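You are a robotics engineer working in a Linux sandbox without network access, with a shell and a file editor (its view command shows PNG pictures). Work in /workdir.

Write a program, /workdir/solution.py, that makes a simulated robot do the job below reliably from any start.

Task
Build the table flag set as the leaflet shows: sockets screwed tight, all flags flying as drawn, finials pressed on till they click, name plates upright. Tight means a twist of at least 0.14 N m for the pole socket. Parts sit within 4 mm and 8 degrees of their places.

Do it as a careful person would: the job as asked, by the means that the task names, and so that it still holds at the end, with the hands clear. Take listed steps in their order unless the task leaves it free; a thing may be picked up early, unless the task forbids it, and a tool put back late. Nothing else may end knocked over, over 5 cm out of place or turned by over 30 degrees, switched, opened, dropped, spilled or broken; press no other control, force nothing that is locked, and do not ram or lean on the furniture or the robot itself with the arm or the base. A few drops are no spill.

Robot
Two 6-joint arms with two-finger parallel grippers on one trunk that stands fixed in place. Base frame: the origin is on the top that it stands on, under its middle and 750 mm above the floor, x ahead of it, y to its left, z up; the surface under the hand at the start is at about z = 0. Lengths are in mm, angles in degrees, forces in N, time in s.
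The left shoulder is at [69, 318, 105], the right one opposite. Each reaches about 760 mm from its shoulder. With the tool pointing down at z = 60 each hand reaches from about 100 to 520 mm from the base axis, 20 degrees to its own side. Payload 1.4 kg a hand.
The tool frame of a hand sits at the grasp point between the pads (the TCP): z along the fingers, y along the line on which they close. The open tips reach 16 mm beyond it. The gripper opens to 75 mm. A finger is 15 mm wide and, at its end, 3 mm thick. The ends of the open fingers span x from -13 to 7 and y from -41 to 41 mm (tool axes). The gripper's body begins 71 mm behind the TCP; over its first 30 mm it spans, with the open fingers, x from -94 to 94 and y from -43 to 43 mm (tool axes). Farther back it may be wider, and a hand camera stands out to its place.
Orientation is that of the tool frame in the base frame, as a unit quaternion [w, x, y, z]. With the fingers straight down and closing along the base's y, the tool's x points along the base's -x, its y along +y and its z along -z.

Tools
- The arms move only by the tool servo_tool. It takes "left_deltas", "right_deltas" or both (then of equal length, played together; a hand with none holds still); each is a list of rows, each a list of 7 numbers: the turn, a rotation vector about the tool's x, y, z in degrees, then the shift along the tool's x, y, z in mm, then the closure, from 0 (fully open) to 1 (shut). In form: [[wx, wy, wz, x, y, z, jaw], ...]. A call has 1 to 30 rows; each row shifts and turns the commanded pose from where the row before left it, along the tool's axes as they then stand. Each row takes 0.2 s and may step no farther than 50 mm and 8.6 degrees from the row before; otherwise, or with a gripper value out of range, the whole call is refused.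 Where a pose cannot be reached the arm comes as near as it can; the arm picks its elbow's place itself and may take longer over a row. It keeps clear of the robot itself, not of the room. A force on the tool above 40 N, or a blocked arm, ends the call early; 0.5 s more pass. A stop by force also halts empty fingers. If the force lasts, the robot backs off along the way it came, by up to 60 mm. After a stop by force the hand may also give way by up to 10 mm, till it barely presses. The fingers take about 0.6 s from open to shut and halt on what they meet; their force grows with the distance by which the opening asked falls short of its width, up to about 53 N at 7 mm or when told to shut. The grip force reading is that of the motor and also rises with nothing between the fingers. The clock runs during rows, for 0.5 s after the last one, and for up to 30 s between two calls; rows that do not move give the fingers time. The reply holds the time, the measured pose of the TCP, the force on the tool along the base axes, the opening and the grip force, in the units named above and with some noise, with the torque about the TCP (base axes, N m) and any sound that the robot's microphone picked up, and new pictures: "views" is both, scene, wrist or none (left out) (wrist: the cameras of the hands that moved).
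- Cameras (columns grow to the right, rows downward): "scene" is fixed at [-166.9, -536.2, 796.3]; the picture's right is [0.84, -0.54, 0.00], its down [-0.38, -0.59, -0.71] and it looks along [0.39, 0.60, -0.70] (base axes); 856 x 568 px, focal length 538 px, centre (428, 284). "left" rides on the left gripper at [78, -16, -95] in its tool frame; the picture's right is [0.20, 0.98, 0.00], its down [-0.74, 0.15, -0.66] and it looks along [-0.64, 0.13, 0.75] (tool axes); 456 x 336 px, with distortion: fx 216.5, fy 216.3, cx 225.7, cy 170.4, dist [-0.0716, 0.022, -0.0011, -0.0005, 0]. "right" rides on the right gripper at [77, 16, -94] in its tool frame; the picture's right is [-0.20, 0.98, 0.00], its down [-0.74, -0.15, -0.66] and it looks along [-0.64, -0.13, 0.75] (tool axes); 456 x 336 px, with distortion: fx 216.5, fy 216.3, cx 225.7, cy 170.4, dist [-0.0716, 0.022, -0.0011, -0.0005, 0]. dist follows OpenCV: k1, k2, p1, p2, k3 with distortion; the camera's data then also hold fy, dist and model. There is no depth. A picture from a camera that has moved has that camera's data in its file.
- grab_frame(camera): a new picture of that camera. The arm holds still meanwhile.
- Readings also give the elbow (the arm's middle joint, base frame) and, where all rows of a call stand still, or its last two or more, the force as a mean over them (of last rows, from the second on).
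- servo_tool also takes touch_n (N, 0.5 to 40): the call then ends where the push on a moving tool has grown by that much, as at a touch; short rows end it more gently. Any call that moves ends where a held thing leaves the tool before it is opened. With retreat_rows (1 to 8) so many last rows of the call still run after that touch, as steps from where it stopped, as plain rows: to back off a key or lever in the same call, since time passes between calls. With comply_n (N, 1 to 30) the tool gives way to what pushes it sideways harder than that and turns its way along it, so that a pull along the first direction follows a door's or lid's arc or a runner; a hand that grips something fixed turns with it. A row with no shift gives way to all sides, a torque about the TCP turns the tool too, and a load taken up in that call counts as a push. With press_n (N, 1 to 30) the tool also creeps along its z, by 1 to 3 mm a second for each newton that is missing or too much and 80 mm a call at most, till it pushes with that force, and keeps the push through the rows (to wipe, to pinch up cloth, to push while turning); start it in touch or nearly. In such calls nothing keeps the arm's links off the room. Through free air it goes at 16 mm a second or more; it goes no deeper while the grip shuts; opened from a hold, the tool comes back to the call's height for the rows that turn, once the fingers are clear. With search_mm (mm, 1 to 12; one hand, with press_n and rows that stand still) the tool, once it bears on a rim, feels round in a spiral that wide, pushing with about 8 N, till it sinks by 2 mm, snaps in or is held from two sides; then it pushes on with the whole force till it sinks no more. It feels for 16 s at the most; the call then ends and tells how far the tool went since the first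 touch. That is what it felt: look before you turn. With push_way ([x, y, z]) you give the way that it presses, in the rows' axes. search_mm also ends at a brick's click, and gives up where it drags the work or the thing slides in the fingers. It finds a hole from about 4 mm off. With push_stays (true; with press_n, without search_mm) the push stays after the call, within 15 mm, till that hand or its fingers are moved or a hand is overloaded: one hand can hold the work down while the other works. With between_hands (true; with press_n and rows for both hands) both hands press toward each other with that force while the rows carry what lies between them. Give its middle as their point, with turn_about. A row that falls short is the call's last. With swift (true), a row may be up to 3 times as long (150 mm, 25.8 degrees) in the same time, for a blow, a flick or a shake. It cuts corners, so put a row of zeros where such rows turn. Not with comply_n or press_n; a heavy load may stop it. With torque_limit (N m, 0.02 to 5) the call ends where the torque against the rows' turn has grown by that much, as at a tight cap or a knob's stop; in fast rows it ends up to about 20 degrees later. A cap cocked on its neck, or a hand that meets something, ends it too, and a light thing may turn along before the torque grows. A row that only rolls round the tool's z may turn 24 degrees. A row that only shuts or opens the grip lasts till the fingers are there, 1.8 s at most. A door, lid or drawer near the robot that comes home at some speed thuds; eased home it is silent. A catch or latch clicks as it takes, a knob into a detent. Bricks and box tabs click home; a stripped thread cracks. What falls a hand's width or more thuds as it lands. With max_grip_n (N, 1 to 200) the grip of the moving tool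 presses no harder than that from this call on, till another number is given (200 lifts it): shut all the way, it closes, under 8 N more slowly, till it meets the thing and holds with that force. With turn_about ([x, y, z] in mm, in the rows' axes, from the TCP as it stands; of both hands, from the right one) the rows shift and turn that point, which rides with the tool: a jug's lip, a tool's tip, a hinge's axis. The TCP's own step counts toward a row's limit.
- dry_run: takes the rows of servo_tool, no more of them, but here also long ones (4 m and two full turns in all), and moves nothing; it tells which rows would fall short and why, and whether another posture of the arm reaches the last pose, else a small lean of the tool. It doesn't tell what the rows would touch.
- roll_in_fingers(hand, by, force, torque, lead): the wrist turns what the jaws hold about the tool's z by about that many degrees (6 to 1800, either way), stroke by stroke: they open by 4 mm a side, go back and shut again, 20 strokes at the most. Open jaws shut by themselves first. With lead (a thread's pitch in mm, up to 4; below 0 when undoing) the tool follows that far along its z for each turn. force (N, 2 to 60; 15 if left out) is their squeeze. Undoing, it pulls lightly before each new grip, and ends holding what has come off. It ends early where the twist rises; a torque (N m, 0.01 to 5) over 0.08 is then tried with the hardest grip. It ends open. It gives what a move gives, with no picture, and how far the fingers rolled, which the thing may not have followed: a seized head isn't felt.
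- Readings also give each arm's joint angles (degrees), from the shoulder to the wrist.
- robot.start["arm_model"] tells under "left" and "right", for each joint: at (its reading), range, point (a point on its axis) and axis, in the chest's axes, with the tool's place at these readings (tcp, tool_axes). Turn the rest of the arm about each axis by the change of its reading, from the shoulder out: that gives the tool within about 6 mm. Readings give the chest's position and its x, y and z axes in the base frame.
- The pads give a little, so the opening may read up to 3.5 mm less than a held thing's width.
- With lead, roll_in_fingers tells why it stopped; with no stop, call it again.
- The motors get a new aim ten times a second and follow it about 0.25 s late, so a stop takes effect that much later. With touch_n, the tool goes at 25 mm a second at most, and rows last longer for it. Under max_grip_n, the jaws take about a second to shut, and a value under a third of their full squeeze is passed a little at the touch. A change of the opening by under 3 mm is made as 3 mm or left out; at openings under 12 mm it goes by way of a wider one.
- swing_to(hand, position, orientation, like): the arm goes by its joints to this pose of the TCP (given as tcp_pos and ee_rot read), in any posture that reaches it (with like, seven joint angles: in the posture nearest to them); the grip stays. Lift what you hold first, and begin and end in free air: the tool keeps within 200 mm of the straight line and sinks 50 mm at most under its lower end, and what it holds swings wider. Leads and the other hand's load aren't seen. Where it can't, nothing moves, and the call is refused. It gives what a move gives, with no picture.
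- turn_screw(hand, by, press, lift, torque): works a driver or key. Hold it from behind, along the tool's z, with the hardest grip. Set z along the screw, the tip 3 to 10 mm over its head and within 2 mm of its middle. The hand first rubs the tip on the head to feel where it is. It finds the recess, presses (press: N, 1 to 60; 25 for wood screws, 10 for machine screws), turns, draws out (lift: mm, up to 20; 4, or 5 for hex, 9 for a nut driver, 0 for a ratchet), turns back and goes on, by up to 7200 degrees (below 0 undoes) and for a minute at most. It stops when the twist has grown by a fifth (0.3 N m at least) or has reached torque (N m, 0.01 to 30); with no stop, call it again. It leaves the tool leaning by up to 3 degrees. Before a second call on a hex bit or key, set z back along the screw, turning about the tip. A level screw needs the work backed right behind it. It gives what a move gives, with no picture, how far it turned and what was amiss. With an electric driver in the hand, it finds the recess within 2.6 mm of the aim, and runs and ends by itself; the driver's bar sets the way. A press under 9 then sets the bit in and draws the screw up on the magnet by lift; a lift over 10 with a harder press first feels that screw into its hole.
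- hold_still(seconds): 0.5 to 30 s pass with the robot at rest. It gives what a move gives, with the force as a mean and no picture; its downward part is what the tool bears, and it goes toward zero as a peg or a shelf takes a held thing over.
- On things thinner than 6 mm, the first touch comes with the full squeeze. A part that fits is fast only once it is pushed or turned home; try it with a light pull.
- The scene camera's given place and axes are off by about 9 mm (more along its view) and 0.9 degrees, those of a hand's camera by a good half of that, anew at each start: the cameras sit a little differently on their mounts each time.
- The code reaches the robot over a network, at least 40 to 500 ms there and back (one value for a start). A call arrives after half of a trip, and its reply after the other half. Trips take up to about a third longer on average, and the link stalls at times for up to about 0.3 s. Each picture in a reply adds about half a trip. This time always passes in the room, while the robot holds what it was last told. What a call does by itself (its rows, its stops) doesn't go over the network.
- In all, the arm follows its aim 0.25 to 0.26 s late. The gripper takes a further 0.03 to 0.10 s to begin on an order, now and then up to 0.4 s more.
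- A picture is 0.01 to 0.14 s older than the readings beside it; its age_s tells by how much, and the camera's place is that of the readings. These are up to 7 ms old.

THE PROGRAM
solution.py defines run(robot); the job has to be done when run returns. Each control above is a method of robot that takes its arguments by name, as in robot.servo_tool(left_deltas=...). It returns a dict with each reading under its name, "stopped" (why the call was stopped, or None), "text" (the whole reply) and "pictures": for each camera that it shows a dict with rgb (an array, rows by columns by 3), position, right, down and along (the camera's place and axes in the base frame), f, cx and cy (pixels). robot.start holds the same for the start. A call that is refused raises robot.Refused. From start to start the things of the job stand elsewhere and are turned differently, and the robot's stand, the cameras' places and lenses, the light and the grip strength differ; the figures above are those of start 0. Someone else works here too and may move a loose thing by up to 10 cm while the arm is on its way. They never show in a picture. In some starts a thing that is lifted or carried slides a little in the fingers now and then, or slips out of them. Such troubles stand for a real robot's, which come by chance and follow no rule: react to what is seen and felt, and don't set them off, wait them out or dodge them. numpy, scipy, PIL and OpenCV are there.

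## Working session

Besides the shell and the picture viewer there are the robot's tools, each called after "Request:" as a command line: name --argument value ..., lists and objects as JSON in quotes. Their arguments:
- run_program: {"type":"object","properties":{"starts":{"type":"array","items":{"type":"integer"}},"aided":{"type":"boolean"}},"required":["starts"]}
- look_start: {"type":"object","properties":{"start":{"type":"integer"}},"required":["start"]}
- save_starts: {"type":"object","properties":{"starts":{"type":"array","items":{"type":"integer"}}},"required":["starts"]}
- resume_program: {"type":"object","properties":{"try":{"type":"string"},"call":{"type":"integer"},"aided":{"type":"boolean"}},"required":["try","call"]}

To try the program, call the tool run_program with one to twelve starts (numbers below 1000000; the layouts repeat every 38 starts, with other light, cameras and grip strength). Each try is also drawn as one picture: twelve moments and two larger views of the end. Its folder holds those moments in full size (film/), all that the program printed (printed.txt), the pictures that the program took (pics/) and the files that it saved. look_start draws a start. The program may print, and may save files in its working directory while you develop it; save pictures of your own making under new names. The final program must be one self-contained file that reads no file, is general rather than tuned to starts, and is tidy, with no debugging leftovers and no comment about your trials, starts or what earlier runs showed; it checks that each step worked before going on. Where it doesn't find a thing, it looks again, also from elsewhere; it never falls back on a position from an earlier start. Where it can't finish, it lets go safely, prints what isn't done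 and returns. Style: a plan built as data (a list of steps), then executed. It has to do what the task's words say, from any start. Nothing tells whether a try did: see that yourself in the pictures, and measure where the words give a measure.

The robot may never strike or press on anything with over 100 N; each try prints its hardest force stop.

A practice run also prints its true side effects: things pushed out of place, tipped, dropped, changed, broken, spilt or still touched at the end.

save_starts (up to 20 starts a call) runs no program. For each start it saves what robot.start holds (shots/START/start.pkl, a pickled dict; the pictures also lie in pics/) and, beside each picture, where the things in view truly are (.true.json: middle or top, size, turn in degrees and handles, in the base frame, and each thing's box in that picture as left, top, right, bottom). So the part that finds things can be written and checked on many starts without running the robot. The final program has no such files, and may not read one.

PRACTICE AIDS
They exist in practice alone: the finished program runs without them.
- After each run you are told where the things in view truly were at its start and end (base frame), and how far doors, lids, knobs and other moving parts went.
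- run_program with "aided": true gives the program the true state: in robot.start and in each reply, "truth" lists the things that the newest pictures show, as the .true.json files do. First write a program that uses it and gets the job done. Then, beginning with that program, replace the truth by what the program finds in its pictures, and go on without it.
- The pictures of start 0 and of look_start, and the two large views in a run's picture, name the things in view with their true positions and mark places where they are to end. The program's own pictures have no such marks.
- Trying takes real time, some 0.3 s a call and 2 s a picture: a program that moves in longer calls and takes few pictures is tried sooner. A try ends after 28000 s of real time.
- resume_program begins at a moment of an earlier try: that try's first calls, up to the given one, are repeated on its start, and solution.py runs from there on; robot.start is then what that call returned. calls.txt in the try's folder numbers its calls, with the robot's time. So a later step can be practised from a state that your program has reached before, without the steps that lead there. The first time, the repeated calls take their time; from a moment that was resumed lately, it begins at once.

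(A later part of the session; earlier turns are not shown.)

```bash
cd /workdir && head -24 runs/023_start1/printed.txt | cut -c1-150; python vv.py 023_start1 German 75 3
```

```text
resumed (np.float64(0.0), '/workdir/runs/022_start1/ck_0414.pkl') 10 place_pole
## hang_flag [2]
    German flag scores 0.60, 1.2 mm from where it was, lean 1
    move: right cost 0.9 grasp at [-5.79 -5.79 40.25] tilt 50 goal [358.97   9.66 122.14] lean 0
    confirmed 0.78 0.84 [ 0.39  0.17  0.33 -0.05 -0.01 -0.06]
      line up [-1.5  -0.65  0.05] [-0.13 -0.03  0.03 -0.42 -0.16 -0.25]
      line up [-0.7   0.45 -0.61] [-0.21 -0.06 -0.01 -0.47 -0.17 -0.47]
    pick miss [ 0.26 -2.22 -0.6  -0.33  0.36 -0.08]
    in hand: width 13.9 support 0.31 n 94 [-1.29 -0.24  0.51  0.01  1.4  -0.24] [0.31 0.2  0.51 0.38 0.5  0.34]
    move: right cost 0.4 grasp at [-5.75 -5.39 37.44] tilt 51 goal [358.97   9.66 122.14] lean 0
    flag yaw 9.603849058678806e-15 14.6 28
    in hand: width 13.6 support 0.26 n 94 [ 0.4  -0.04 -0.4   0.37 -1.41  0.08] [0.31 0.21 0.43 0.42 0.55 0.33]
    pole seen 0.82 [-0.62 -0.8   0.06]
      line up [-1.23 -1.38 -2.84] [-0.04 -0.26  0.21 -0.58 -0.06  0.04]
    in hand: width 13.6 support 0.26 n 92 [-0.36 -0.02  0.24 -0.06 -0.43 -0.19] [0.31 0.22 0.44 0.45 0.62 0.41]
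    pole seen 0.80 [-0.17 -0.7   0.  ]
      line up [ 0.1   0.85 -2.17] [-0.07 -0.42  0.09 -0.45 -0.02  0.02]
      line up [ 0.35  0.02 -0.65] [ 0.   -0.53  0.21 -0.55  0.11  0.06]
    peck [0. 0.] reached [ 2.41  3.79 -4.26] [3.2 4.6 3.8]
      line up [-0.11 -0.53 -0.18] [ 0.05 -0.4   0.01 -0.43  0.14 -0.03]
    peck [0. 0.] reached [ 2.32  3.91 -4.28] [2.3 3.  5.2]
      line up [ 0.87 -0.05 -0.37] [ 0.12 -0.52  0.09 -0.43  0.16  0.03]
    peck [0. 0.] reached [ 2.33  3.95 -4.48] [1.2 0.2 1.5]
      line up [ 1.24 -0.37 -1.27] [ 0.23 -0.54 -0.11 -0.18  0.19  0.08]
```

View /workdir/v/a.png

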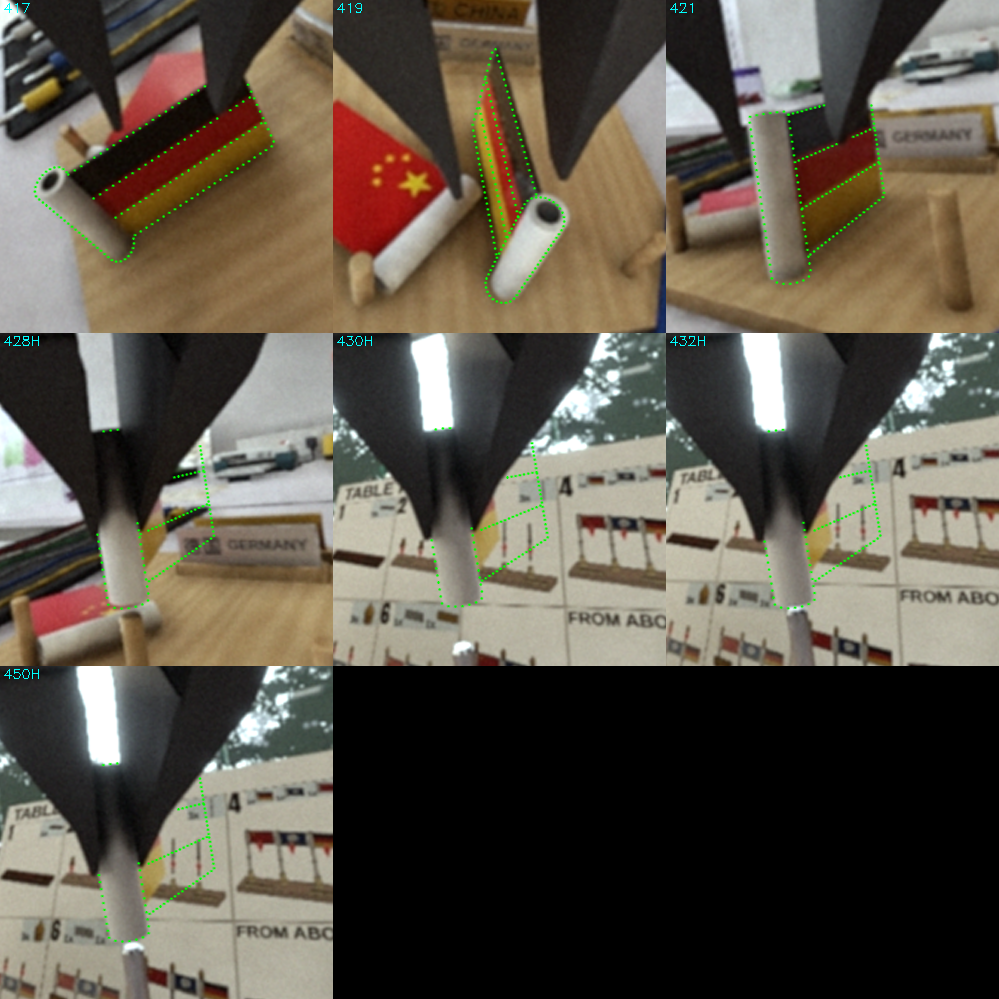

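```bash
cd /workdir && python - <<'EOF'
s=open('src/f_arm.py').read()
s=s.replace('''        self.take_readings(robot.start)
        self.aim, self.aim_known = self.read.copy(), False
''','''        self.aim_known = False
        self.take_readings(robot.start)
        self.aim = self.read
''')
s=s.replace('''        if self.held is not None:
            self.held.pose = self.tool @ inverse(self.grasp)
        self.width''','''        lag = self.aim - self.read if self.aim_known and not reply.get("stopped") else np.zeros(6)
        self.load = weight_torques(self.read) - STIFFNESS * (lag - np.clip(lag, -friction(self.read), friction(self.read)))
        if self.held is not None:
            self.held.pose = self.tool @ inverse(self.grasp)
        self.width''')
s=s.replace("return self.build.true_joints(self.read, self.way)\n","return self.build.true_joints(self.read, self.way, self.load)\n")
s=s.replace('''        self.take_readings(self.robot.swing_to(hand=self.name, position=tool[:3, 3].tolist(), like=[float(a) for a in like],
                                               orientation=np.roll(Rotation.from_matrix(tool[:3, :3]).as_quat(), 1).tolist()))
        self.aim, self.aim_known = aim, True
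''','''        reply = self.robot.swing_to(hand=self.name, position=tool[:3, 3].tolist(), like=[float(a) for a in like],
                                    orientation=np.roll(Rotation.from_matrix(tool[:3, :3]).as_quat(), 1).tolist())
        self.aim, self.aim_known = aim, True
        self.take_readings(reply)
''')
s=s.replace('''    def glide(self, goal, step=10.0):
        """Moves the tool in a straight line, by at most step mm a row."""
        way = offset(goal, self.tool)
        count = int(max(length(way[:3]), 2.5 * length(way[3:])) / step + 2.5)
        self.follow(self.postures(nudge(self.tool, way * eased(count)[:, None])))
''','''    def glide(self, goal, step=10.0, **options):
        """Moves the tool in a straight line, by at most step mm a row."""
        way = offset(goal, self.tool)
        count = int(max(length(way[:3]), 2.5 * length(way[3:])) / step + 2.5)
        self.follow(self.postures(nudge(self.tool, way * eased(count)[:, None])), **options)
''')
s=s.replace('''    def follow(self, path, extra=0.0):''','''    def follow(self, path, **options):''').replace("self.servo(aims + extra)","self.servo(aims, **options)")
open('src/f_arm.py','w').write(s)

s=open('src/l_handling.py').read()
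a=s.index("    inner, before = copy.copy(view)"); b=s.index("def close_on")
s=s[:a]+'''    before, pivot = inverse(arm.grasp), carry(arm.grasp, [(-2, 0, 7)])[0] * (1, 1, 1)
    frame = turn(Y, -np.degrees(np.arctan2(before[X, Z], before[Z, Z])))  # y along the closing line, z along the part
    rolls = arm.grips.rolls
    pivot = pivot * (0, 0, 1) if rolls else pivot
    inner = copy.copy(view)
    inner.place(frame, frame @ arm.build.camera, arm.gains)

    def fitted(start, prior, loose=1.0, aside=np.zeros(6)):
        slack = np.array((1.2 * loose, 0.4, 1.2 * loose, 1, 2.5 * loose, 5 if rolls else 1))
        start = nudge(start @ shift(*pivot), aside) @ shift(*-pivot)
        return fit_outline(kind.drawn, start, [inner], slack, reaches=(4, 3, 2, 2), prior=prior, sway=0.05, pivot=pivot)

    start, prior = frame @ before, frame @ inverse(arm.taken)
    if rolls:
        turns = turn(Z, np.arange(-60, 61, 3))
        start = start @ turns[np.argmax(agreement(kind, start @ turns, [inner]) - 0.002 * np.abs(heading(turns)))]
        prior = prior @ turn(Z, heading(inverse(prior) @ start))
    best = fitted(start, prior)
    if best.support < 0.75:
        slid = max((fitted(start, None, 2, np.array((x, 0, z, 0, tilt, 0))) for x, z, tilt in zip(*grid((-4, 0, 4), (-8, -4, 0, 4, 8), (-10, 0, 10)))),
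                   key=lambda fit: fit.support)
        if slid.support > best.support + 0.12:
            print(f"the {kind.name} has slid in the fingers ({best.support:.2f})")
            best, arm.taken = slid, inverse(slid.pose) @ frame
    print(f"    in hand: width {arm.width:.1f} support {best.support:.2f} n {best.count}", offset(best.pose @ shift(*pivot), frame @ before @ shift(*pivot)), best.spread)
    arm.grasp = twist(untwist(inverse(best.pose) @ frame))
    arm.held.pose = arm.tool @ inverse(arm.grasp)
    return view


'''+s[b:]
s=s.replace(" * (1, 1, 1)\n","\n")
open('src/l_handling.py','w').write(s)

s=open('src/j_moves.py').read()
s=s.replace("tip_room=0.3, press=0.0):\n        self.kind, self.width, self.opening, self.force, self.tip_room, self.press = kind, width, opening, force, tip_room, press",
"press=0.0, rolls=False):\n        self.kind, self.width, self.opening, self.force, self.press, self.rolls = kind, width, opening, force, press, rolls")
s=s.replace("(0, NEEDED - grips.tip_room))","(0, NEEDED - 0.3))")
s=s.replace('''from z toward a heading."""''','''from z toward a heading. The fingers are sent press farther, till they touch what the part lies on; a part that
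    rolls may turn round its z as they shut."""''')
open('src/j_moves.py','w').write(s)
s=open('src/p_flags.py').read()
s=s.replace("(4, 9))","(4, 9), rolls=True)").replace("press=2.5)","press=2.5, rolls=True)")
s=s.replace('''(2, 2), 12)
    lower(arm, move.goal, 5)''','''(1.3, 1.3), 10)
    lower(arm, COLLAR_TOP, 5, max_grip_n=4)''')
open('src/p_flags.py','w').write(s)
s=open('src/o_poles.py').read()
s=s.replace("lower(arm, seat(cell, STUDS[k], POLE_SEATED), 4)","lower(arm, POLE_SEATED, 4)")
open('src/o_poles.py','w').write(s)

s=open('src/m_fitting.py').read()
a=s.index("def likeliest_spot"); b=s.index("def push(")
s=s[:a]+'''def likeliest_spot(misses, capture, sight_line):
    """Where a hole most likely is, from its supposed place, after the part has met its rim at these spots.

    The flatter the camera's line of sight, the less it tells about the distance."""
    steps = np.arange(-8, 8.1, 0.25)
    spots, along = np.dstack(np.meshgrid(steps, steps)), unit(sight_line[:2])
    stretch = np.clip(1.3 * length(sight_line[:2]) / abs(sight_line[Z]), 1, 2.5)
    belief = (1 + (length(spots - (spots @ along)[..., None] * along * (1 - 1 / stretch)) / 2) ** 2) ** -2.5
    for miss in misses:
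        belief *= 1 - 0.92 * np.exp(-length((spots - miss) / capture) ** 4)
    return spots.reshape(-1, 2)[cv2.GaussianBlur(belief, (0, 0), sigmaX=2 * capture[0], sigmaY=2 * capture[1]).argmax()]


def insert(cell, move, target, rim, sight, capture, probe):
    """Feels the held part into the hole or onto the pin of a target, whose rim lies that high above the move's goal.

    sight(view) finds the target afresh. capture is how far off the part may be along the target's x and y,
    and probe how far below the rim it is sent."""
    arm, part, misses = move.arm, move.arm.held, []
    at_rim = inverse(target.pose) @ move.goal @ shift(z=rim)

    def tool(height):
        return target.pose @ shift(*aside, height) @ at_rim @ arm.grasp

    def place():
        return (inverse(target.pose) @ part.pose)[:3, 3] - at_rim[:3, 3]

    def line_up(tries):
        arm.line_up(tool(HOVER), -UP, 0.45 * min(capture), tries, inverse(arm.grasp)[:3, 3])

    aside = np.zeros(2)
    cell.go(arm, arm.postures(tool(HOVER + 14)))
    sight(check_grip(arm))
    for attempt in range(14):
        if attempt % 5 == 0:
            line_up(1)
            sight(check_grip(arm))
        aside = likeliest_spot(misses, np.array(capture), (inverse(target.pose) @ arm.tool @ arm.build.camera)[:3, 3] - at_rim[:3, 3])
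        line_up(4)
        above = place()
        arm.glide(shift(z=-above[Z] - probe) @ arm.tool, 3)
        print("    peck", aside, "above", above, "reached", place(), arm.force)
        if place()[Z] < -0.55 * probe:
            return shift(z=-above[Z] - probe) @ target.pose @ shift(*above) @ at_rim @ arm.grasp
        misses.append(above[:2])
        arm.glide(tool(HOVER + 6), 5)
    raise Trouble(f"the {part.kind.name} doesn't find its seat")


'''+s[b:]
a=s.index("def lower"); b=s.index("def sight_pole")
s=s[:a]+'''def lower(arm, height, within, **options):
    """Slides the held part straight down till it rests at about that height."""
    top = arm.tool
    for _ in range(8):
        left = arm.held.pose[2, 3] - height
        print("    lower", left, offset(arm.tool, top), arm.force, arm.reply[arm.name + "_grasp_force"], arm.width)
        if left < within - 2:
            return
        goal = shift(z=arm.tool[2, 3] - top[2, 3] - min(left + 3, 22)) @ top
        arm.glide(goal, 4, **options)
        if arm.tool[2, 3] - goal[2, 3] > 8:
            break
    if arm.held.pose[2, 3] - height > within:
        raise Trouble(f"the {arm.held.kind.name} sticks on its way down")


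'''+s[b:]
s=s.replace("            return shift(z=-above[Z] - probe) @ target.pose @ shift(*above) @ at_rim @ arm.grasp\n","            return\n")
open('src/m_fitting.py','w').write(s)
s=open('src/n_sockets.py').read()
s=s.replace("STUD_TOP + 3.3 - SOCKET_SEATED","STUD_TOP + 3.3 - SOCKET_SEATED").replace("(1.4, 1.4), 8.5)","(1.4, 1.4), 7)")
open('src/n_sockets.py','w').write(s)
s=open('dev.py').read()
s=s.replace("    for a in cell.arms: a.take_readings(r)","    for a in cell.arms: a.take_readings(r)\n    for t in cell.things: t.pose=twist(untwist(t.pose))")
open('dev.py','w').write(s)
EOF
python build.py dev.py x2.py; python - <<'EOF'
# replay the in-hand fit on the saved pictures
from ck import *
import vv,types
cell=ckpt('022_start1',414); arm=cell.arms[1]
for c in (428,430,432,450):
    d=pickle.load(open(f'runs/023_start1/views/{c:04d}.pkl','rb')); v=View.__new__(View); v.__dict__.update(d); v.rgb=cv2.imdecode(d['png'],1); v.real=vv.REAL; v.place(v.tool,v.camera,v.gains)
    if c==428:
        P=[p for n,p,h in d['things'] if h][0]; arm.held=cell.all(FLAGS[2])[0]; arm.grasp=arm.taken=inverse(P)@v.tool; arm.grips=SLEEVE_GRIPS
    arm.look=lambda: v; arm.width=d['width']; arm.read=d['read']; arm.way=d['way']; arm.load=None
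    t=time.process_time(); check_grip(arm); print(time.process_time()-t)
EOF
```

```text
    in hand: width 13.9 support 0.58 n 55 [ 0.07 -0.08  0.31  0.19  1.82 19.49] [0.58 0.22 0.23 0.51 0.52 0.37]
0.5150198850000001
    in hand: width 13.6 support 0.74 n 30 [ 0.33 -0.26  0.43 -0.6  -3.09 15.66] [0.75 0.24 0.16 0.61 1.77 4.51]
0.37547878300000015
    in hand: width 13.6 support 0.82 n 30 [ 0.29  0.04  0.05 -0.16 -0.48  0.87] [0.76 0.23 0.17 0.55 1.79 4.91]
0.01969570300000001
    in hand: width 13.6 support 0.79 n 31 [-0.86  0.03 -0.07  1.05 -0.33  0.7 ] [0.76 0.23 0.18 0.57 1.75 4.84]
0.01814930100000023
```

```bash
cd /workdir && python - <<'EOF'
s=open('src/d_vision.py').read()
s=s.replace("np.full(3 * len(views), 1 / sway ** 2)])","np.repeat([1 / view.sway ** 2 for view in views], 3)])")
s=s.replace("prior=None, sway=0.6, pivot","prior=None, pivot")
s=s.replace('''slack is how far (mm and degrees, outer axes, round the pivot) the pose may be from the prior, sway how far (mm)
    each camera may be from its place. The fit's support is the share of the outline that lies on an edge."""''','''slack is how far (mm and degrees, outer axes, round the pivot) the pose may be from the prior.
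    The fit's support is the share of the outline that lies on an edge."""''')
s=s.replace('''that may hide things in it."""

''','''that may hide things in it."""
    sway = 0.6  # how far the camera may be from its place

''')
s=s.replace('''    def without(self, things):''','''    def moved(self, change, sway):
        """The same view with the camera moved, and known to be within sway of there."""
        other = copy.copy(self)
        other.tool, other.camera, other.sway = change @ self.tool, change @ self.camera, sway
        other.covers = [(solid, change @ T) for solid, T in self.covers]
        return other

    def without(self, things):''')
open('src/d_vision.py','w').write(s)
import re
print([l for l in open('src/e_calibration.py') if 'sway' in l])

s=open('src/l_handling.py').read()
a=s.index("def check_grip"); b=s.index("def close_on")
s=s[:a]+'''def check_grip(arm):
    """Looks how the held thing sits between the pads, and gives the picture."""
    view = arm.look().moved(np.eye(4), 0.05)
    if not gripping(arm):
        raise Trouble(f"the {arm.held.kind.name} is not between the fingers")
    fit_grasp(arm, [view])
    return view


def fit_grasp(arm, views):
    kind, before, rolls = arm.held.kind, inverse(arm.grasp), arm.grips.rolls
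    frame = turn(Y, -np.degrees(np.arctan2(before[X, Z], before[Z, Z])))  # y along the closing line, z along the part
    pivot = carry(arm.grasp, [(-2, 0, 7)])[0] * (not rolls, not rolls, 1)
    views = [view.moved(frame @ inverse(arm.tool), view.sway) for view in views]

    def fitted(start, prior, loose=1.0, aside=np.zeros(6)):
        slack = np.array((1.2 * loose, 0.4, 1.2 * loose, 1, 2.5 * loose, 5 if rolls else 1))
        start = nudge(start @ shift(*pivot), aside) @ shift(*-pivot)
        return fit_outline(kind.drawn, start, views, slack, reaches=(4, 3, 2, 2), prior=prior, pivot=pivot)

    start, prior = frame @ before, frame @ inverse(arm.taken)
    if rolls:
        turns = turn(Z, np.arange(-60, 61, 3))
        start = start @ turns[np.argmax(agreement(kind, start @ turns, views) - 0.002 * np.abs(heading(turns)))]
        prior = prior @ turn(Z, heading(inverse(prior) @ start))
    best = fitted(start, prior)
    if best.support < 0.75:
        slid = max((fitted(start, None, 2, np.array((x, 0, z, 0, tilt, 0))) for x, z, tilt in zip(*grid((-4, 0, 4), (-8, -4, 0, 4, 8), (-10, 0, 10)))),
                   key=lambda fit: fit.support * min(fit.count / max(best.count, 1), 1))
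        if slid.support > best.support + 0.12:
            print(f"the {kind.name} has slid in the fingers ({best.support:.2f})")
            best, arm.taken = slid, inverse(slid.pose) @ frame
    print(f"    in hand: width {arm.width:.1f} support {best.support:.2f} n {best.count}", offset(best.pose @ shift(*pivot), frame @ before @ shift(*pivot)), best.spread)
    arm.grasp = twist(untwist(inverse(best.pose) @ frame))
    arm.held.pose = arm.tool @ inverse(arm.grasp)


def side_view(cell, arm, own):
    """A picture of the held part's foot from the other hand, placed by where it shows this hand; none if it gets no such view."""
    other, part = cell.other(arm), arm.held
    cell.busy = arm
    try:
        view = cell.look_at(part.pose[:3, 3], 165, skip=[part], across=own, elevation=25)
        cell.park(other)
    except Trouble as trouble:
        print(trouble)
        return []
    finally:
        cell.busy = None
    hand = gripper_pieces(arm.tool, arm.width)
    solids = [Solid(carry(T, solid.corners), solid.colour) for solid, T in hand + part.pieces()]
    fit = fit_outline(solids, np.eye(4), [view], (3, 3, 3, 0.05, 0.05, 0.05), reaches=(8, 5, 3, 2), pivot=part.pose[:3, 3])
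    print(f"    side view {fit.support:.2f} n {fit.count}", fit.pose[:3, 3], "angle", np.degrees(np.arccos(unit(view.camera[:3, 3] - part.pose[:3, 3]) @ unit(own.camera[:3, 3] - part.pose[:3, 3]))))
    view = view.moved(inverse(fit.pose), 0.5)
    view.covers = view.covers + hand
    view.open = np.uint8(255) * view.open_area(2)
    return [view] if fit.support > 0.3 else []


'''+s[b:]
open('src/l_handling.py','w').write(s)

s=open('src/i_cell.py').read()
s=s.replace('''        free = np.ones(len(eyes), bool)
        for thing in self.things:
            if thing not in skip and thing is not UNSEEN:
                back = inverse(thing.pose)
                start = carry(back, [point])[0]
                for solid in thing.kind.solids:
                    if solid.distance(start) > 1:
                        free &= solid.entry(start, carry(back, eyes) - start) > 1
        return free
''','''        free, pieces = np.ones(len(eyes), bool), [piece for thing in self.others(*skip) for piece in thing.pieces()]
        if self.busy:
            pieces += gripper_pieces(self.busy.tool, self.busy.width)
            balls = np.concatenate([self.busy.body(self.busy.joints), moved_balls(self.busy.tool, self.busy.hand(0, load=False)[2 * len(FINGER_BALLS):])])
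            for share in np.linspace(0.2, 1, 9):
                free &= (length((point + share * (eyes - point))[:, None] - balls[:, :3]) > balls[:, 3] + 12).all(1)
        for solid, T in pieces:
            start = carry(inverse(T), [point])[0]
            if solid.distance(start) > 1:
                free &= solid.entry(start, carry(inverse(T), eyes) - start) > 1
        return free
''')
s=s.replace('''apart_from=(), elevation=55):
        """A picture of a point from about that distance, from another side than the given views."""''','''apart_from=(), across=None, elevation=55):
        """A picture of a point from about that distance, from another side than some views, or square to one."""''')
s=s.replace('''            good = np.flatnonzero((arm.leeway''','''            if across is not None:
                costs += 6 * (rays @ unit(point - across.camera[:3, 3])) ** 2
            good = np.flatnonzero((arm.leeway''')
s=s.replace("self.rng.uniform((95, -65,","self.rng.uniform((75, -65,")
open('src/i_cell.py','w').write(s)

s=open('src/m_fitting.py').read()
a=s.index("def sight_base"); b=s.index("def likeliest_spot")
s=s[:a]+'''def sight(cell, thing, views, point):
    """Sets the base, with all that is on it, or one of its poles to where the views show it near a point."""
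    slack = (3, 3, 0.8, 0.15, 0.15, 0.6) if thing.kind is BASE else (2.5, 2.5, 1, 0.6, 0.6, 0.2)
    seen = fit_thing(thing.kind, thing.pose, views, cell.others(thing), slack, (6, 4, 3, 2), carry(inverse(thing.pose), [point])[0])
    print(f"    {thing.kind.name} seen {seen.score:.2f} {seen.support:.2f}", carry(seen.pose @ inverse(thing.pose), [point])[0] - point, offset(seen.pose, thing.pose)[3:])
    if seen.support < 0.35:
        raise Trouble("the base has moved")
    if seen.support > 0 and thing.kind is BASE:
        move_base(cell, seen.pose)
    elif seen.support > 0:
        thing.pose = seen.pose


'''+s[b:]
s=s[:s.index("def sight_pole")].rstrip()+"\n"
s=s.replace("def insert(cell, move, target, rim, sight, capture, probe):","def insert(cell, move, target, rim, capture, probe):")
s=s.replace("sight(view) finds the target afresh. capture is how far off the part may be along the target's x and y,\n    and probe how far below the rim it is sent.","capture is how far off the part may be along the target's x and y, and probe how far below the rim it is sent.\n    On the tops of the poles, and wherever it has missed often, the other hand looks on from the side.")
a=s.index("    aside = np.zeros(2)"); b=s.index("        line_up(4)")
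s=s[:a]+'''    def take_sight(helped):
        views = [check_grip(arm)]
        views += side_view(cell, arm, views[0]) if helped else []
        if len(views) > 1:
            fit_grasp(arm, views)
            arm.taken = arm.grasp
        sight(cell, target, views, (target.pose @ at_rim)[:3, 3])
        return UP if len(views) > 1 else (inverse(target.pose) @ views[0].camera)[:3, 3] - at_rim[:3, 3]

    aside = np.zeros(2)
    cell.go(arm, arm.postures(tool(HOVER + 14)))
    take_sight(False)
    for attempt in range(12):
        if attempt % 4 == 0:
            aside, misses = np.zeros(2), misses if attempt > 4 else []
            line_up(1)
            sight_line = take_sight(attempt > 0 or target.kind is POLE)
        aside = likeliest_spot(misses, np.array(capture), sight_line)
'''+s[b:]
open('src/m_fitting.py','w').write(s)
for f in ('n_sockets','o_poles','p_flags'):
    s=open(f'src/{f}.py').read()
    s=re.sub(r"lambda view: sight_(base|pole)\(cell, view, [^)]*\), ","",s)
    s=s.replace("sight_base(cell, arm.look(), ","sight(cell, cell.base, [arm.look()], ")
    open(f'src/{f}.py','w').write(s)
s=open('dev.py').read()
s=s.replace("    for a in cell.arms: a.take_readings(r)\n","    for a in cell.arms: a.take_readings(r)\n    cell.busy=None\n")
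open('dev.py','w').write(s)
EOF
grep -n "sway" src/*.py | cut -c1-160; grep -n "insert(" src/*.py | cut -c1-170; python build.py dev.py x2.py && python -c "import solution"
```

```text
['    fits = [fit_outline(fingers, pose(position=stated[:3, :3] @ guess), [view], slack, reaches=(9, 5, 3), prior=np.eye(4), sway=0.01)\n', '    return inverse(fit_outline(fingers, best.pose, [view], slack, reaches=(3, 2, 2), prior=np.eye(4), sway=0.01).pose) @ stated\n']
src/d_vision.py:33:    sway = 0.6  # how far the camera may be from its place
src/d_vision.py:43:    def moved(self, change, sway):
src/d_vision.py:44:        """The same view with the camera moved, and known to be within sway of there."""
src/d_vision.py:46:        other.tool, other.camera, other.sway = change @ self.tool, change @ self.camera, sway
src/d_vision.py:199:    weights = np.concatenate([1 / np.asarray(slack, float) ** 2, np.repeat([1 / view.sway ** 2 for view in views], 3)])
src/e_calibration.py:146:    fits = [fit_outline(fingers, pose(position=stated[:3, :3] @ guess), [view], slack, reaches=(9, 5, 3), prior=np.eye(4), sway=0.01)
src/e_calibration.py:149:    return inverse(fit_outline(fingers, best.pose, [view], slack, reaches=(3, 2, 2), prior=np.eye(4), sway=0.01).pose) @ stated
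src/l_handling.py:70:    views = [view.moved(frame @ inverse(arm.tool), view.sway) for view in views]
src/m_fitting.py:44:def insert(cell, move, target, rim, capture, probe):
src/n_sockets.py:27:    insert(cell, move, cell.base, STUD_TOP + 3.3 - SOCKET_SEATED, (1.4, 1.4), 7)
src/o_poles.py:22:    insert(cell, move, cell.base, SOCKET_SEATED + 38 - POLE_SEATED, (1.3, 1.3), 10)
src/p_flags.py:43:    insert(cell, move, pole, POLE_TOP - COLLAR_TOP, (1.3, 1.3), 10)
```

```bash
cd /workdir && sed -n 132,150p src/e_calibration.py && sed -i 's/, prior=np.eye(4), sway=0.01)/, prior=np.eye(4))/' src/e_calibration.py && python - <<'EOF'
s=open('/workdir/src/e_calibration.py').read()
i=s.index("    fits = [fit_outline(fingers")
s=s[:i]+"    view.sway = 0.01\n"+s[i:]
open('/workdir/src/e_calibration.py','w').write(s)
EOF
python build.py dev.py x2.py
```

```text
        step = -np.linalg.solve(effect.T @ stiffness @ effect + np.diag(spread ** -2.0), effect.T @ pull + values / spread ** 2)
        values = values + step
        points = points - (point_give @ (point_pull + (ties.T @ (effect @ step)).reshape(-1, 3, 1)))[..., 0]
    return values, points, length(miss)


def find_mount(side, views):
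    """The camera's pose on the gripper, from where the open fingers show in pictures taken with them."""
    stated = twist((77.7, -16.1, -94.7, -34.35, -27.96, 74.7) if side > 0 else (77.7, 16.1, -94.7, -29.48, -36.21, 96.83))
    view = copy.copy(views[0])
    view.rgb = np.median([v.rgb for v in views], 0).astype(np.uint8)
    view.camera, view.gains, view.covers = stated, np.ones(3, np.float32), [(box((-70, 12), (-70, 70), (-50, -36)), np.eye(4))]
    fingers = [Solid(piece.corners + (0, way * OPENING / 2, 0), "grip") for way in (1, -1) for piece in FINGER_PIECES[way][:2]]
    slack = (6, 4, 7, 0.2, 0.2, 0.2)
    fits = [fit_outline(fingers, pose(position=stated[:3, :3] @ guess), [view], slack, reaches=(9, 5, 3), prior=np.eye(4), sway=0.01)
            for guess in itertools.product((-5, 0, 5), (-5, 0, 5), (-16, -8, 0, 8, 16))]
    best = max(fits, key=lambda fit: fit.support)
    return inverse(fit_outline(fingers, best.pose, [view], slack, reaches=(3, 2, 2), prior=np.eye(4), sway=0.01).pose) @ stated
```

Request:
resume_program --try "022_start1" --call 414 --aided true

```text
start 1: the program ran to its end; ended at 1137 s after 0 calls; force stops 0; side effects: none; picture: runs/024_start1/film.png
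truly, at the start (base frame, mm): flag set base middle [275.0, 12.0, 17.0], turned -11.0 degrees; flag pole middle [288.0, 365.0, 87.0], turned -90.0 degrees; chinese table flag middle [410.0, -263.0, 12.0], turned -45.0 degrees; flag pole middle [348.0, 365.0, 87.0], turned -90.0 degrees; office flag middle [252.0, -185.0, 9.0], turned -121.0 degrees; flag pole middle [408.0, 365.0, 87.0], turned -90.0 degrees; german table flag middle [348.0, -252.0, 37.0], turned -90.0 degrees; china name plate middle [348.0, -385.0, 25.0], turned 0.0 degrees; germany name plate middle [348.0, -350.0, 25.0], turned 0.0 degrees; pole socket middle [362.0, 282.0, 20.0], turned 97.0 degrees; finial middle [307.0, 431.0, 8.0], turned -62.0 degrees; pole socket middle [457.0, 192.0, 16.0], turned -7.0 degrees; finial middle [385.0, 207.0, 16.0], turned -125.0 degrees; pole socket middle [447.0, 260.0, 22.0], turned 57.0 degrees; finial middle [232.0, 227.0, 8.0], turned 34.0 degrees; pole board middle [348.0, 295.0, 18.0], turned -90.0 degrees
truly, at the end (base frame, mm): flag set base middle [274.0, 11.0, 17.0], turned -10.0 degrees; flag pole middle [145.0, 53.0, 115.0], turned -167.0 degrees; chinese table flag middle [410.0, -263.0, 12.0], turned -45.0 degrees; flag pole middle [248.0, 34.0, 115.0], turned 76.0 degrees; office flag middle [252.0, -185.0, 9.0], turned -121.0 degrees; flag pole middle [351.0, 15.0, 115.0], turned 99.0 degrees; german table flag middle [348.0, -252.0, 37.0], turned -90.0 degrees; china name plate middle [348.0, -385.0, 25.0], turned 0.0 degrees; germany name plate middle [348.0, -350.0, 25.0], turned 0.0 degrees; pole socket middle [248.0, 34.0, 41.0], turned 92.0 degrees; finial middle [307.0, 431.0, 8.0], turned -62.0 degrees; pole socket middle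 [351.0, 15.0, 41.0], turned 48.0 degrees; pole socket middle [145.0, 53.0, 41.0], turned 28.0 degrees; leaflet middle [597.0, 112.0, 133.0], turned -91.0 degrees; pole board middle [348.0, 295.0, 18.0], turned -90.0 degrees; flag board middle [348.0, -295.0, 21.0], turned -90.0 degrees
resumed (np.float64(0.0), '/workdir/runs/022_start1/ck_0414.pkl') 10 place_pole
## hang_flag [2]
Traceback (most recent call last):
  File "solution.py", line 2214, in run
    f,*a=STEPS[i]; print('##',f.__name__,a); f(cell,*a); checkpoint(cell,i+1,f.__name__)
                                             ~^^^^^^^^^
  File "solution.py", line 2118, in hang_flag
    move = fetch(cell, flag_errand(cell, flag, k))
  File "solution.py", line 1848, in fetch
    views = locate(cell, thing)
  File "solution.py", line 1627, in locate
    views = look_round(cell, spot, 150 + 0.4 * kind.size.max(), count, views, skip=[thing])
  File "solution.py", line 1617, in look_round
    views.append(cell.look_at(point, distance, apart_from=views, **options))
                 ~~~~~~~~~~~~^^^^^^^^^^^^^^^^^^^^^^^^^^^^^^^^^^^^^^^^^^^^^^
  File "solution.py", line 1388, in look_at
    costs += 6 * (rays @ unit(point - across.camera[:3, 3])) ** 2
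                                      ^^^^^^^^^^^^^
AttributeError: 'numpy.ndarray' object has no attribute 'camera'
end clock 1137.0 cpu 1 calls 414
```

```bash
cd /workdir && sed -i 's/apart_from=(), across=None,/apart_from=(), square_to=None,/; s/if across is not None:/if square_to is not None:/; s/point - across.camera/point - square_to.camera/' src/i_cell.py && sed -i 's/across=own/square_to=own/' src/l_handling.py && python build.py dev.py x2.py; python -m pyflakes --version 2>&1 | head -1
```

```text
python3.13: No module named pyflakes
```

Request:
resume_program --try "022_start1" --call 414 --aided true

```text
start 1: the program ran to its end; ended at 1348 s after 82 calls; force stops 0; side effects: flag china is still touched; picture: runs/025_start1/film.png
truly, at the start (base frame, mm): flag set base middle [275.0, 12.0, 17.0], turned -11.0 degrees; flag pole middle [288.0, 365.0, 87.0], turned -90.0 degrees; chinese table flag middle [410.0, -263.0, 12.0], turned -45.0 degrees; flag pole middle [348.0, 365.0, 87.0], turned -90.0 degrees; office flag middle [252.0, -185.0, 9.0], turned -121.0 degrees; flag pole middle [408.0, 365.0, 87.0], turned -90.0 degrees; german table flag middle [348.0, -252.0, 37.0], turned -90.0 degrees; china name plate middle [348.0, -385.0, 25.0], turned 0.0 degrees; germany name plate middle [348.0, -350.0, 25.0], turned 0.0 degrees; pole socket middle [362.0, 282.0, 20.0], turned 97.0 degrees; finial middle [307.0, 431.0, 8.0], turned -62.0 degrees; pole socket middle [457.0, 192.0, 16.0], turned -7.0 degrees; finial middle [385.0, 207.0, 16.0], turned -125.0 degrees; pole socket middle [447.0, 260.0, 22.0], turned 57.0 degrees; finial middle [232.0, 227.0, 8.0], turned 34.0 degrees; pole board middle [348.0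, 295.0, 18.0], turned -90.0 degrees
truly, at the end (base frame, mm): flag set base middle [274.0, 11.0, 17.0], turned -10.0 degrees; flag pole middle [145.0, 53.0, 115.0], turned -167.0 degrees; chinese table flag middle [105.0, 41.0, 239.0], turned -165.0 degrees; flag pole middle [250.0, 33.0, 115.0], turned 75.0 degrees; office flag middle [287.0, 11.0, 146.0], turned -32.0 degrees; flag pole middle [354.0, 14.0, 115.0], turned 97.0 degrees; german table flag middle [392.0, -6.0, 146.0], turned -28.0 degrees; china name plate middle [348.0, -385.0, 25.0], turned 0.0 degrees; germany name plate middle [348.0, -350.0, 25.0], turned 0.0 degrees; pole socket middle [248.0, 34.0, 41.0], turned 92.0 degrees; finial middle [307.0, 431.0, 8.0], turned -62.0 degrees; pole socket middle [351.0, 15.0, 41.0], turned 48.0 degrees; pole socket middle [145.0, 53.0, 41.0], turned 28.0 degrees; finial middle [233.0, 227.0, 8.0], turned 38.0 degrees; pole board middle [348.0, 295.0, 18.0], turned -90.0 degrees; yellow t-shirt middle [484.0, 554.0, 50.0], its own corners (two of the hem, then the upper outer ends) [[526.0, 649.0, 6.0], [508.0, 620.0, 6.0], [445.0, 651.0, 34.0], [458.0, 649.0, 8.0]], the middle of its top edge [462.0, 496.0, 84.0], 12% lying open
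[0. 0. 0. 0. 0. 0.] [-0.9 -0.3  1.3] 16.8 13.0
    lower 46.07163068520538 [  1.03   0.79 -22.21   0.12   0.22   0.12] [ 0.5 -0.1  1.4] 7.1 13.6
    lower 25.426143334179642 [ -0.5    0.21 -42.91  -0.03   0.4    0.35] [0.9 0.6 1.9] 7.2 13.6
    lower 3.785581755038578 [ -0.95  -0.7  -64.54  -0.13  -0.23  -0.29] [0.2 0.9 1.2] 7.7 13.6
    lower -2.167372792011406 [  0.01  -0.18 -70.52  -0.09   0.4    0.14] [0.  0.  2.6] 7.1 13.6
== ck 479 clock 1299 cpu 8 next 12 hang_flag
[('chinese table flag', [413.0, -264.0, 12.0], -45.0, 90), ('office flag', [287.0, 11.0, 146.0], -32.0, 3), ('german table flag', [392.0, -6.0, 146.0], -28.0, 4)]
## hang_flag [0]
    Chinese flag scores 0.78, 2.7 mm from where it was, lean 89
    move: right cost 13.3 grasp at [-4.33 13.34 35.33] tilt 70 goal [153.04  50.8  121.71] lean 0
    confirmed 0.08 0.64 [ 0.46  0.06 -0.17 -0.22 -0.19 -0.03]
      line up [-0.85 -0.77 -0.9 ] [ 0.06 -0.03 -0.08 -0.04  0.01  0.06]
      line up [-0.69  0.05  0.58] [ 0.04  0.1  -0.16 -0.05  0.03  0.1 ]
    pick miss [-4.78 -1.05  3.41 -0.07  0.27 -0.21]
    in hand: width 13.3 support 0.40 n 76 [  0.55  -0.55  -1.17  -0.26  -0.48 -57.88] [0.54 0.18 0.55 0.35 0.63 0.36]
    move: right cost 7.1 grasp at [-16.81   3.7   40.13] tilt 71 goal [153.04  50.8  121.71] lean 0
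    flag yaw 150.0 14.6 22
    in hand: width 13.3 support 0.81 n 97 [-0.72  0.21 -0.41  0.63 -0.56 55.71] [0.48 0.18 0.44 0.19 0.24 0.18]
    pole seen 0.00 nan [0. 0. 0.] [0. 0. 0.]
Traceback (most recent call last):
  File "solution.py", line 2214, in run
    f,*a=STEPS[i]; print('##',f.__name__,a); f(cell,*a); checkpoint(cell,i+1,f.__name__)
                                             ~^^^^^^^^^
  File "solution.py", line 2121, in hang_flag
    insert(cell, move, pole, POLE_TOP - COLLAR_TOP, (1.3, 1.3), 10)
    ~~~~~~^^^^^^^^^^^^^^^^^^^^^^^^^^^^^^^^^^^^^^^^^^^^^^^^^^^^^^^^^
  File "solution.py", line 1937, in insert
    line_up(1)
    ~~~~~~~^^^
  File "solution.py", line 1920, in line_up
    arm.line_up(tool(HOVER), -UP, 0.45 * min(capture), tries, inverse(arm.grasp)[:3, 3])
    ~~~~~~~~~~~^^^^^^^^^^^^^^^^^^^^^^^^^^^^^^^^^^^^^^^^^^^^^^^^^^^^^^^^^^^^^^^^^^^^^^^^^
  File "solution.py", line 888, in line_up
    path = self.postures(pose(position=np.outer(np.linspace(-9, 0, 5), way)) @ goal)
  File "solution.py", line 872, in postures
    raise Trouble(f"the {self.name} arm can't reach that far")
<run_path>.Trouble: the right arm can't reach that far
end clock 1347.4 cpu 11 calls 496
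```

```bash
cd /workdir && head -58 runs/025_start1/printed.txt | cut -c1-150 | grep -v "line up"; python vv.py 025_start1 flag 75 4 2>&1 | tail -3; python - <<'EOF'
from vv import *
run='025_start1'; ims=[]
for c in calls(run):
    v=vload(run,c); ts=[t for t in v.things if t.kind in FLAGS]
    t=v.held or min(ts,key=lambda t:length(v.pixels([t.middle()])[0]-CENTRE)+length(t.middle()-v.camera[:3,3]))
    ims.append(shot(v,t.at(25,0,20),70,220,[t]+[p for p in v.things if p.kind is POLE],f'{c}{"H" if t is v.held else ""}'))
cv2.imwrite('v/a.png',mont(ims,5))
EOF
```

```text
resumed (np.float64(0.0), '/workdir/runs/022_start1/ck_0414.pkl') 10 place_pole
## hang_flag [2]
    German flag scores 0.39, 1.6 mm from where it was, lean 1
    German flag scores 0.59, 1.5 mm from where it was, lean 1
    move: right cost 0.9 grasp at [-5.79 -5.79 40.25] tilt 50 goal [358.97   9.66 122.14] lean 0
    confirmed 0.79 0.86 [ 0.29  0.1  -0.03 -0.04 -0.02 -0.04]
    pick miss [-1.4  -2.73 -0.59 -0.46  0.53  0.06]
    in hand: width 13.9 support 0.57 n 67 [ 1.25  0.06  1.02  0.31  2.09 14.78] [0.56 0.23 0.21 0.5  0.4  0.28]
    move: right cost 0.3 grasp at [-7.9  -4.67 37.04] tilt 52 goal [358.97   9.66 122.14] lean 0
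    flag yaw -4.034577267396392e-16 14.6 28
    in hand: width 13.9 support 0.64 n 29 [-0.59 -0.16 -0.3  -0.94 -3.22 20.84] [0.76 0.25 0.17 0.59 1.85 4.88]
    pole seen 0.73 0.81 [-0.67 -1.1   0.29] [0.15 0.06 0.  ]
    in hand: width 13.9 support 0.74 n 31 [-0.81  0.08 -1.08 -0.02  1.6   0.08] [0.9  0.24 0.44 0.55 2.04 4.91]
    side view 0.40 n 194 [-0.71  2.01 -1.58] angle 85.92493152494019
    in hand: width 13.9 support 0.48 n 170 [ 0.12 -0.03  2.07  0.34  1.89 -7.51] [0.43 0.22 0.22 0.51 0.26 0.88]
    pole seen 0.89 0.89 [0.37 0.67 0.29] [-0.05  0.09  0.  ]
    peck [0. 0.] above [ 0.55 -0.07  3.28] reached [ -0.67  -1.04 -11.62] [1.8 4.6 2.7]
    lower 67.10814329674469 [0. 0. 0. 0. 0. 0.] [1.8 4.6 2.7] 15.9 13.9
    lower 44.38476045434044 [ -0.95  -1.13 -22.72  -0.17   0.04   0.07] [1.2 4.4 1.9] 6.7 14.3
    lower 21.89692101257714 [ -1.42  -0.35 -45.17  -0.2    0.31  -0.11] [2.9 4.4 3.1] 7.1 14.3
    lower -0.6534909495015029 [ -0.88  -1.02 -67.74  -0.04   0.13  -0.18] [0.6 3.6 1.8] 7.7 14.3
== ck 446 clock 1219 cpu 6 next 11 hang_flag
[('chinese table flag', [413.0, -264.0, 12.0], -45.0, 90), ('office flag', [251.0, -186.0, 9.0], -121.0, 91), ('german table flag', [392.0, -6.0, 146.
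## hang_flag [1]
    office flag scores 0.83, 1.9 mm from where it was, lean 91
    move: left cost 12.6 grasp at [-4.33 13.34 35.33] tilt 70 goal [256.01  30.23 121.93] lean 0
    confirmed 0.82 0.86 [-0.02 -0.45  0.66 -0.2  -0.13 -0.13]
    pick miss [ 0.52 -1.52  2.61 -0.29  0.11  0.03]
    in hand: width 13.0 support 0.80 n 175 [ 0.06 -0.07 -3.28 -0.73  0.43 -0.66] [0.31 0.1  0.36 0.2  0.15 0.17]
    move: left cost 4.0 grasp at [-5.11 15.21 33.71] tilt 69 goal [256.01  30.23 121.93] lean 0
    flag yaw -20.000000000000004 14.6 22
    in hand: width 13.0 support 0.82 n 176 [-0.13  0.07 -1.22  0.5  -0.25 -0.31] [0.31 0.1  0.36 0.21 0.15 0.17]
    pole seen 0.00 nan [ 0. -0.  0.] [0. 0. 0.]
    in hand: width 13.0 support 0.84 n 176 [-0.25 -0.04  0.28 -0.45  0.09  0.24] [0.3  0.09 0.34 0.19 0.15 0.17]
    side view 0.50 n 109 [0.59 0.66 2.08] angle 95.25680147673819
    in hand: width 13.0 support 0.82 n 241 [-0.02  0.01 -0.06 -0.09  0.02  0.04] [0.24 0.09 0.27 0.16 0.14 0.14]
    pole seen 0.75 0.75 [ 0.06 -1.43 -0.8 ] [-0.03  0.16 -0.  ]
    peck [0. 0.] above [ 0.79 -1.27  1.76] reached [ 0.75 -1.46 -8.83] [-0.9 -0.3  1.3]
    lower 68.30629166314026 [0. 0. 0. 0. 0. 0.] [-0.9 -0.3  1.3] 16.8 13.0
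    lower 46.07163068520538 [  1.03   0.79 -22.21   0.12   0.22   0.12] [ 0.5 -0.1  1.4] 7.1 13.6
    lower 25.426143334179642 [ -0.5    0.21 -42.91  -0.03   0.4    0.35] [0.9 0.6 1.9] 7.2 13.6
    lower 3.785581755038578 [ -0.95  -0.7  -64.54  -0.13  -0.23  -0.29] [0.2 0.9 1.2] 7.7 13.6
    lower -2.167372792011406 [  0.01  -0.18 -70.52  -0.09   0.4    0.14] [0.  0.  2.6] 7.1 13.6
== ck 479 clock 1299 cpu 8 next 12 hang_flag
```

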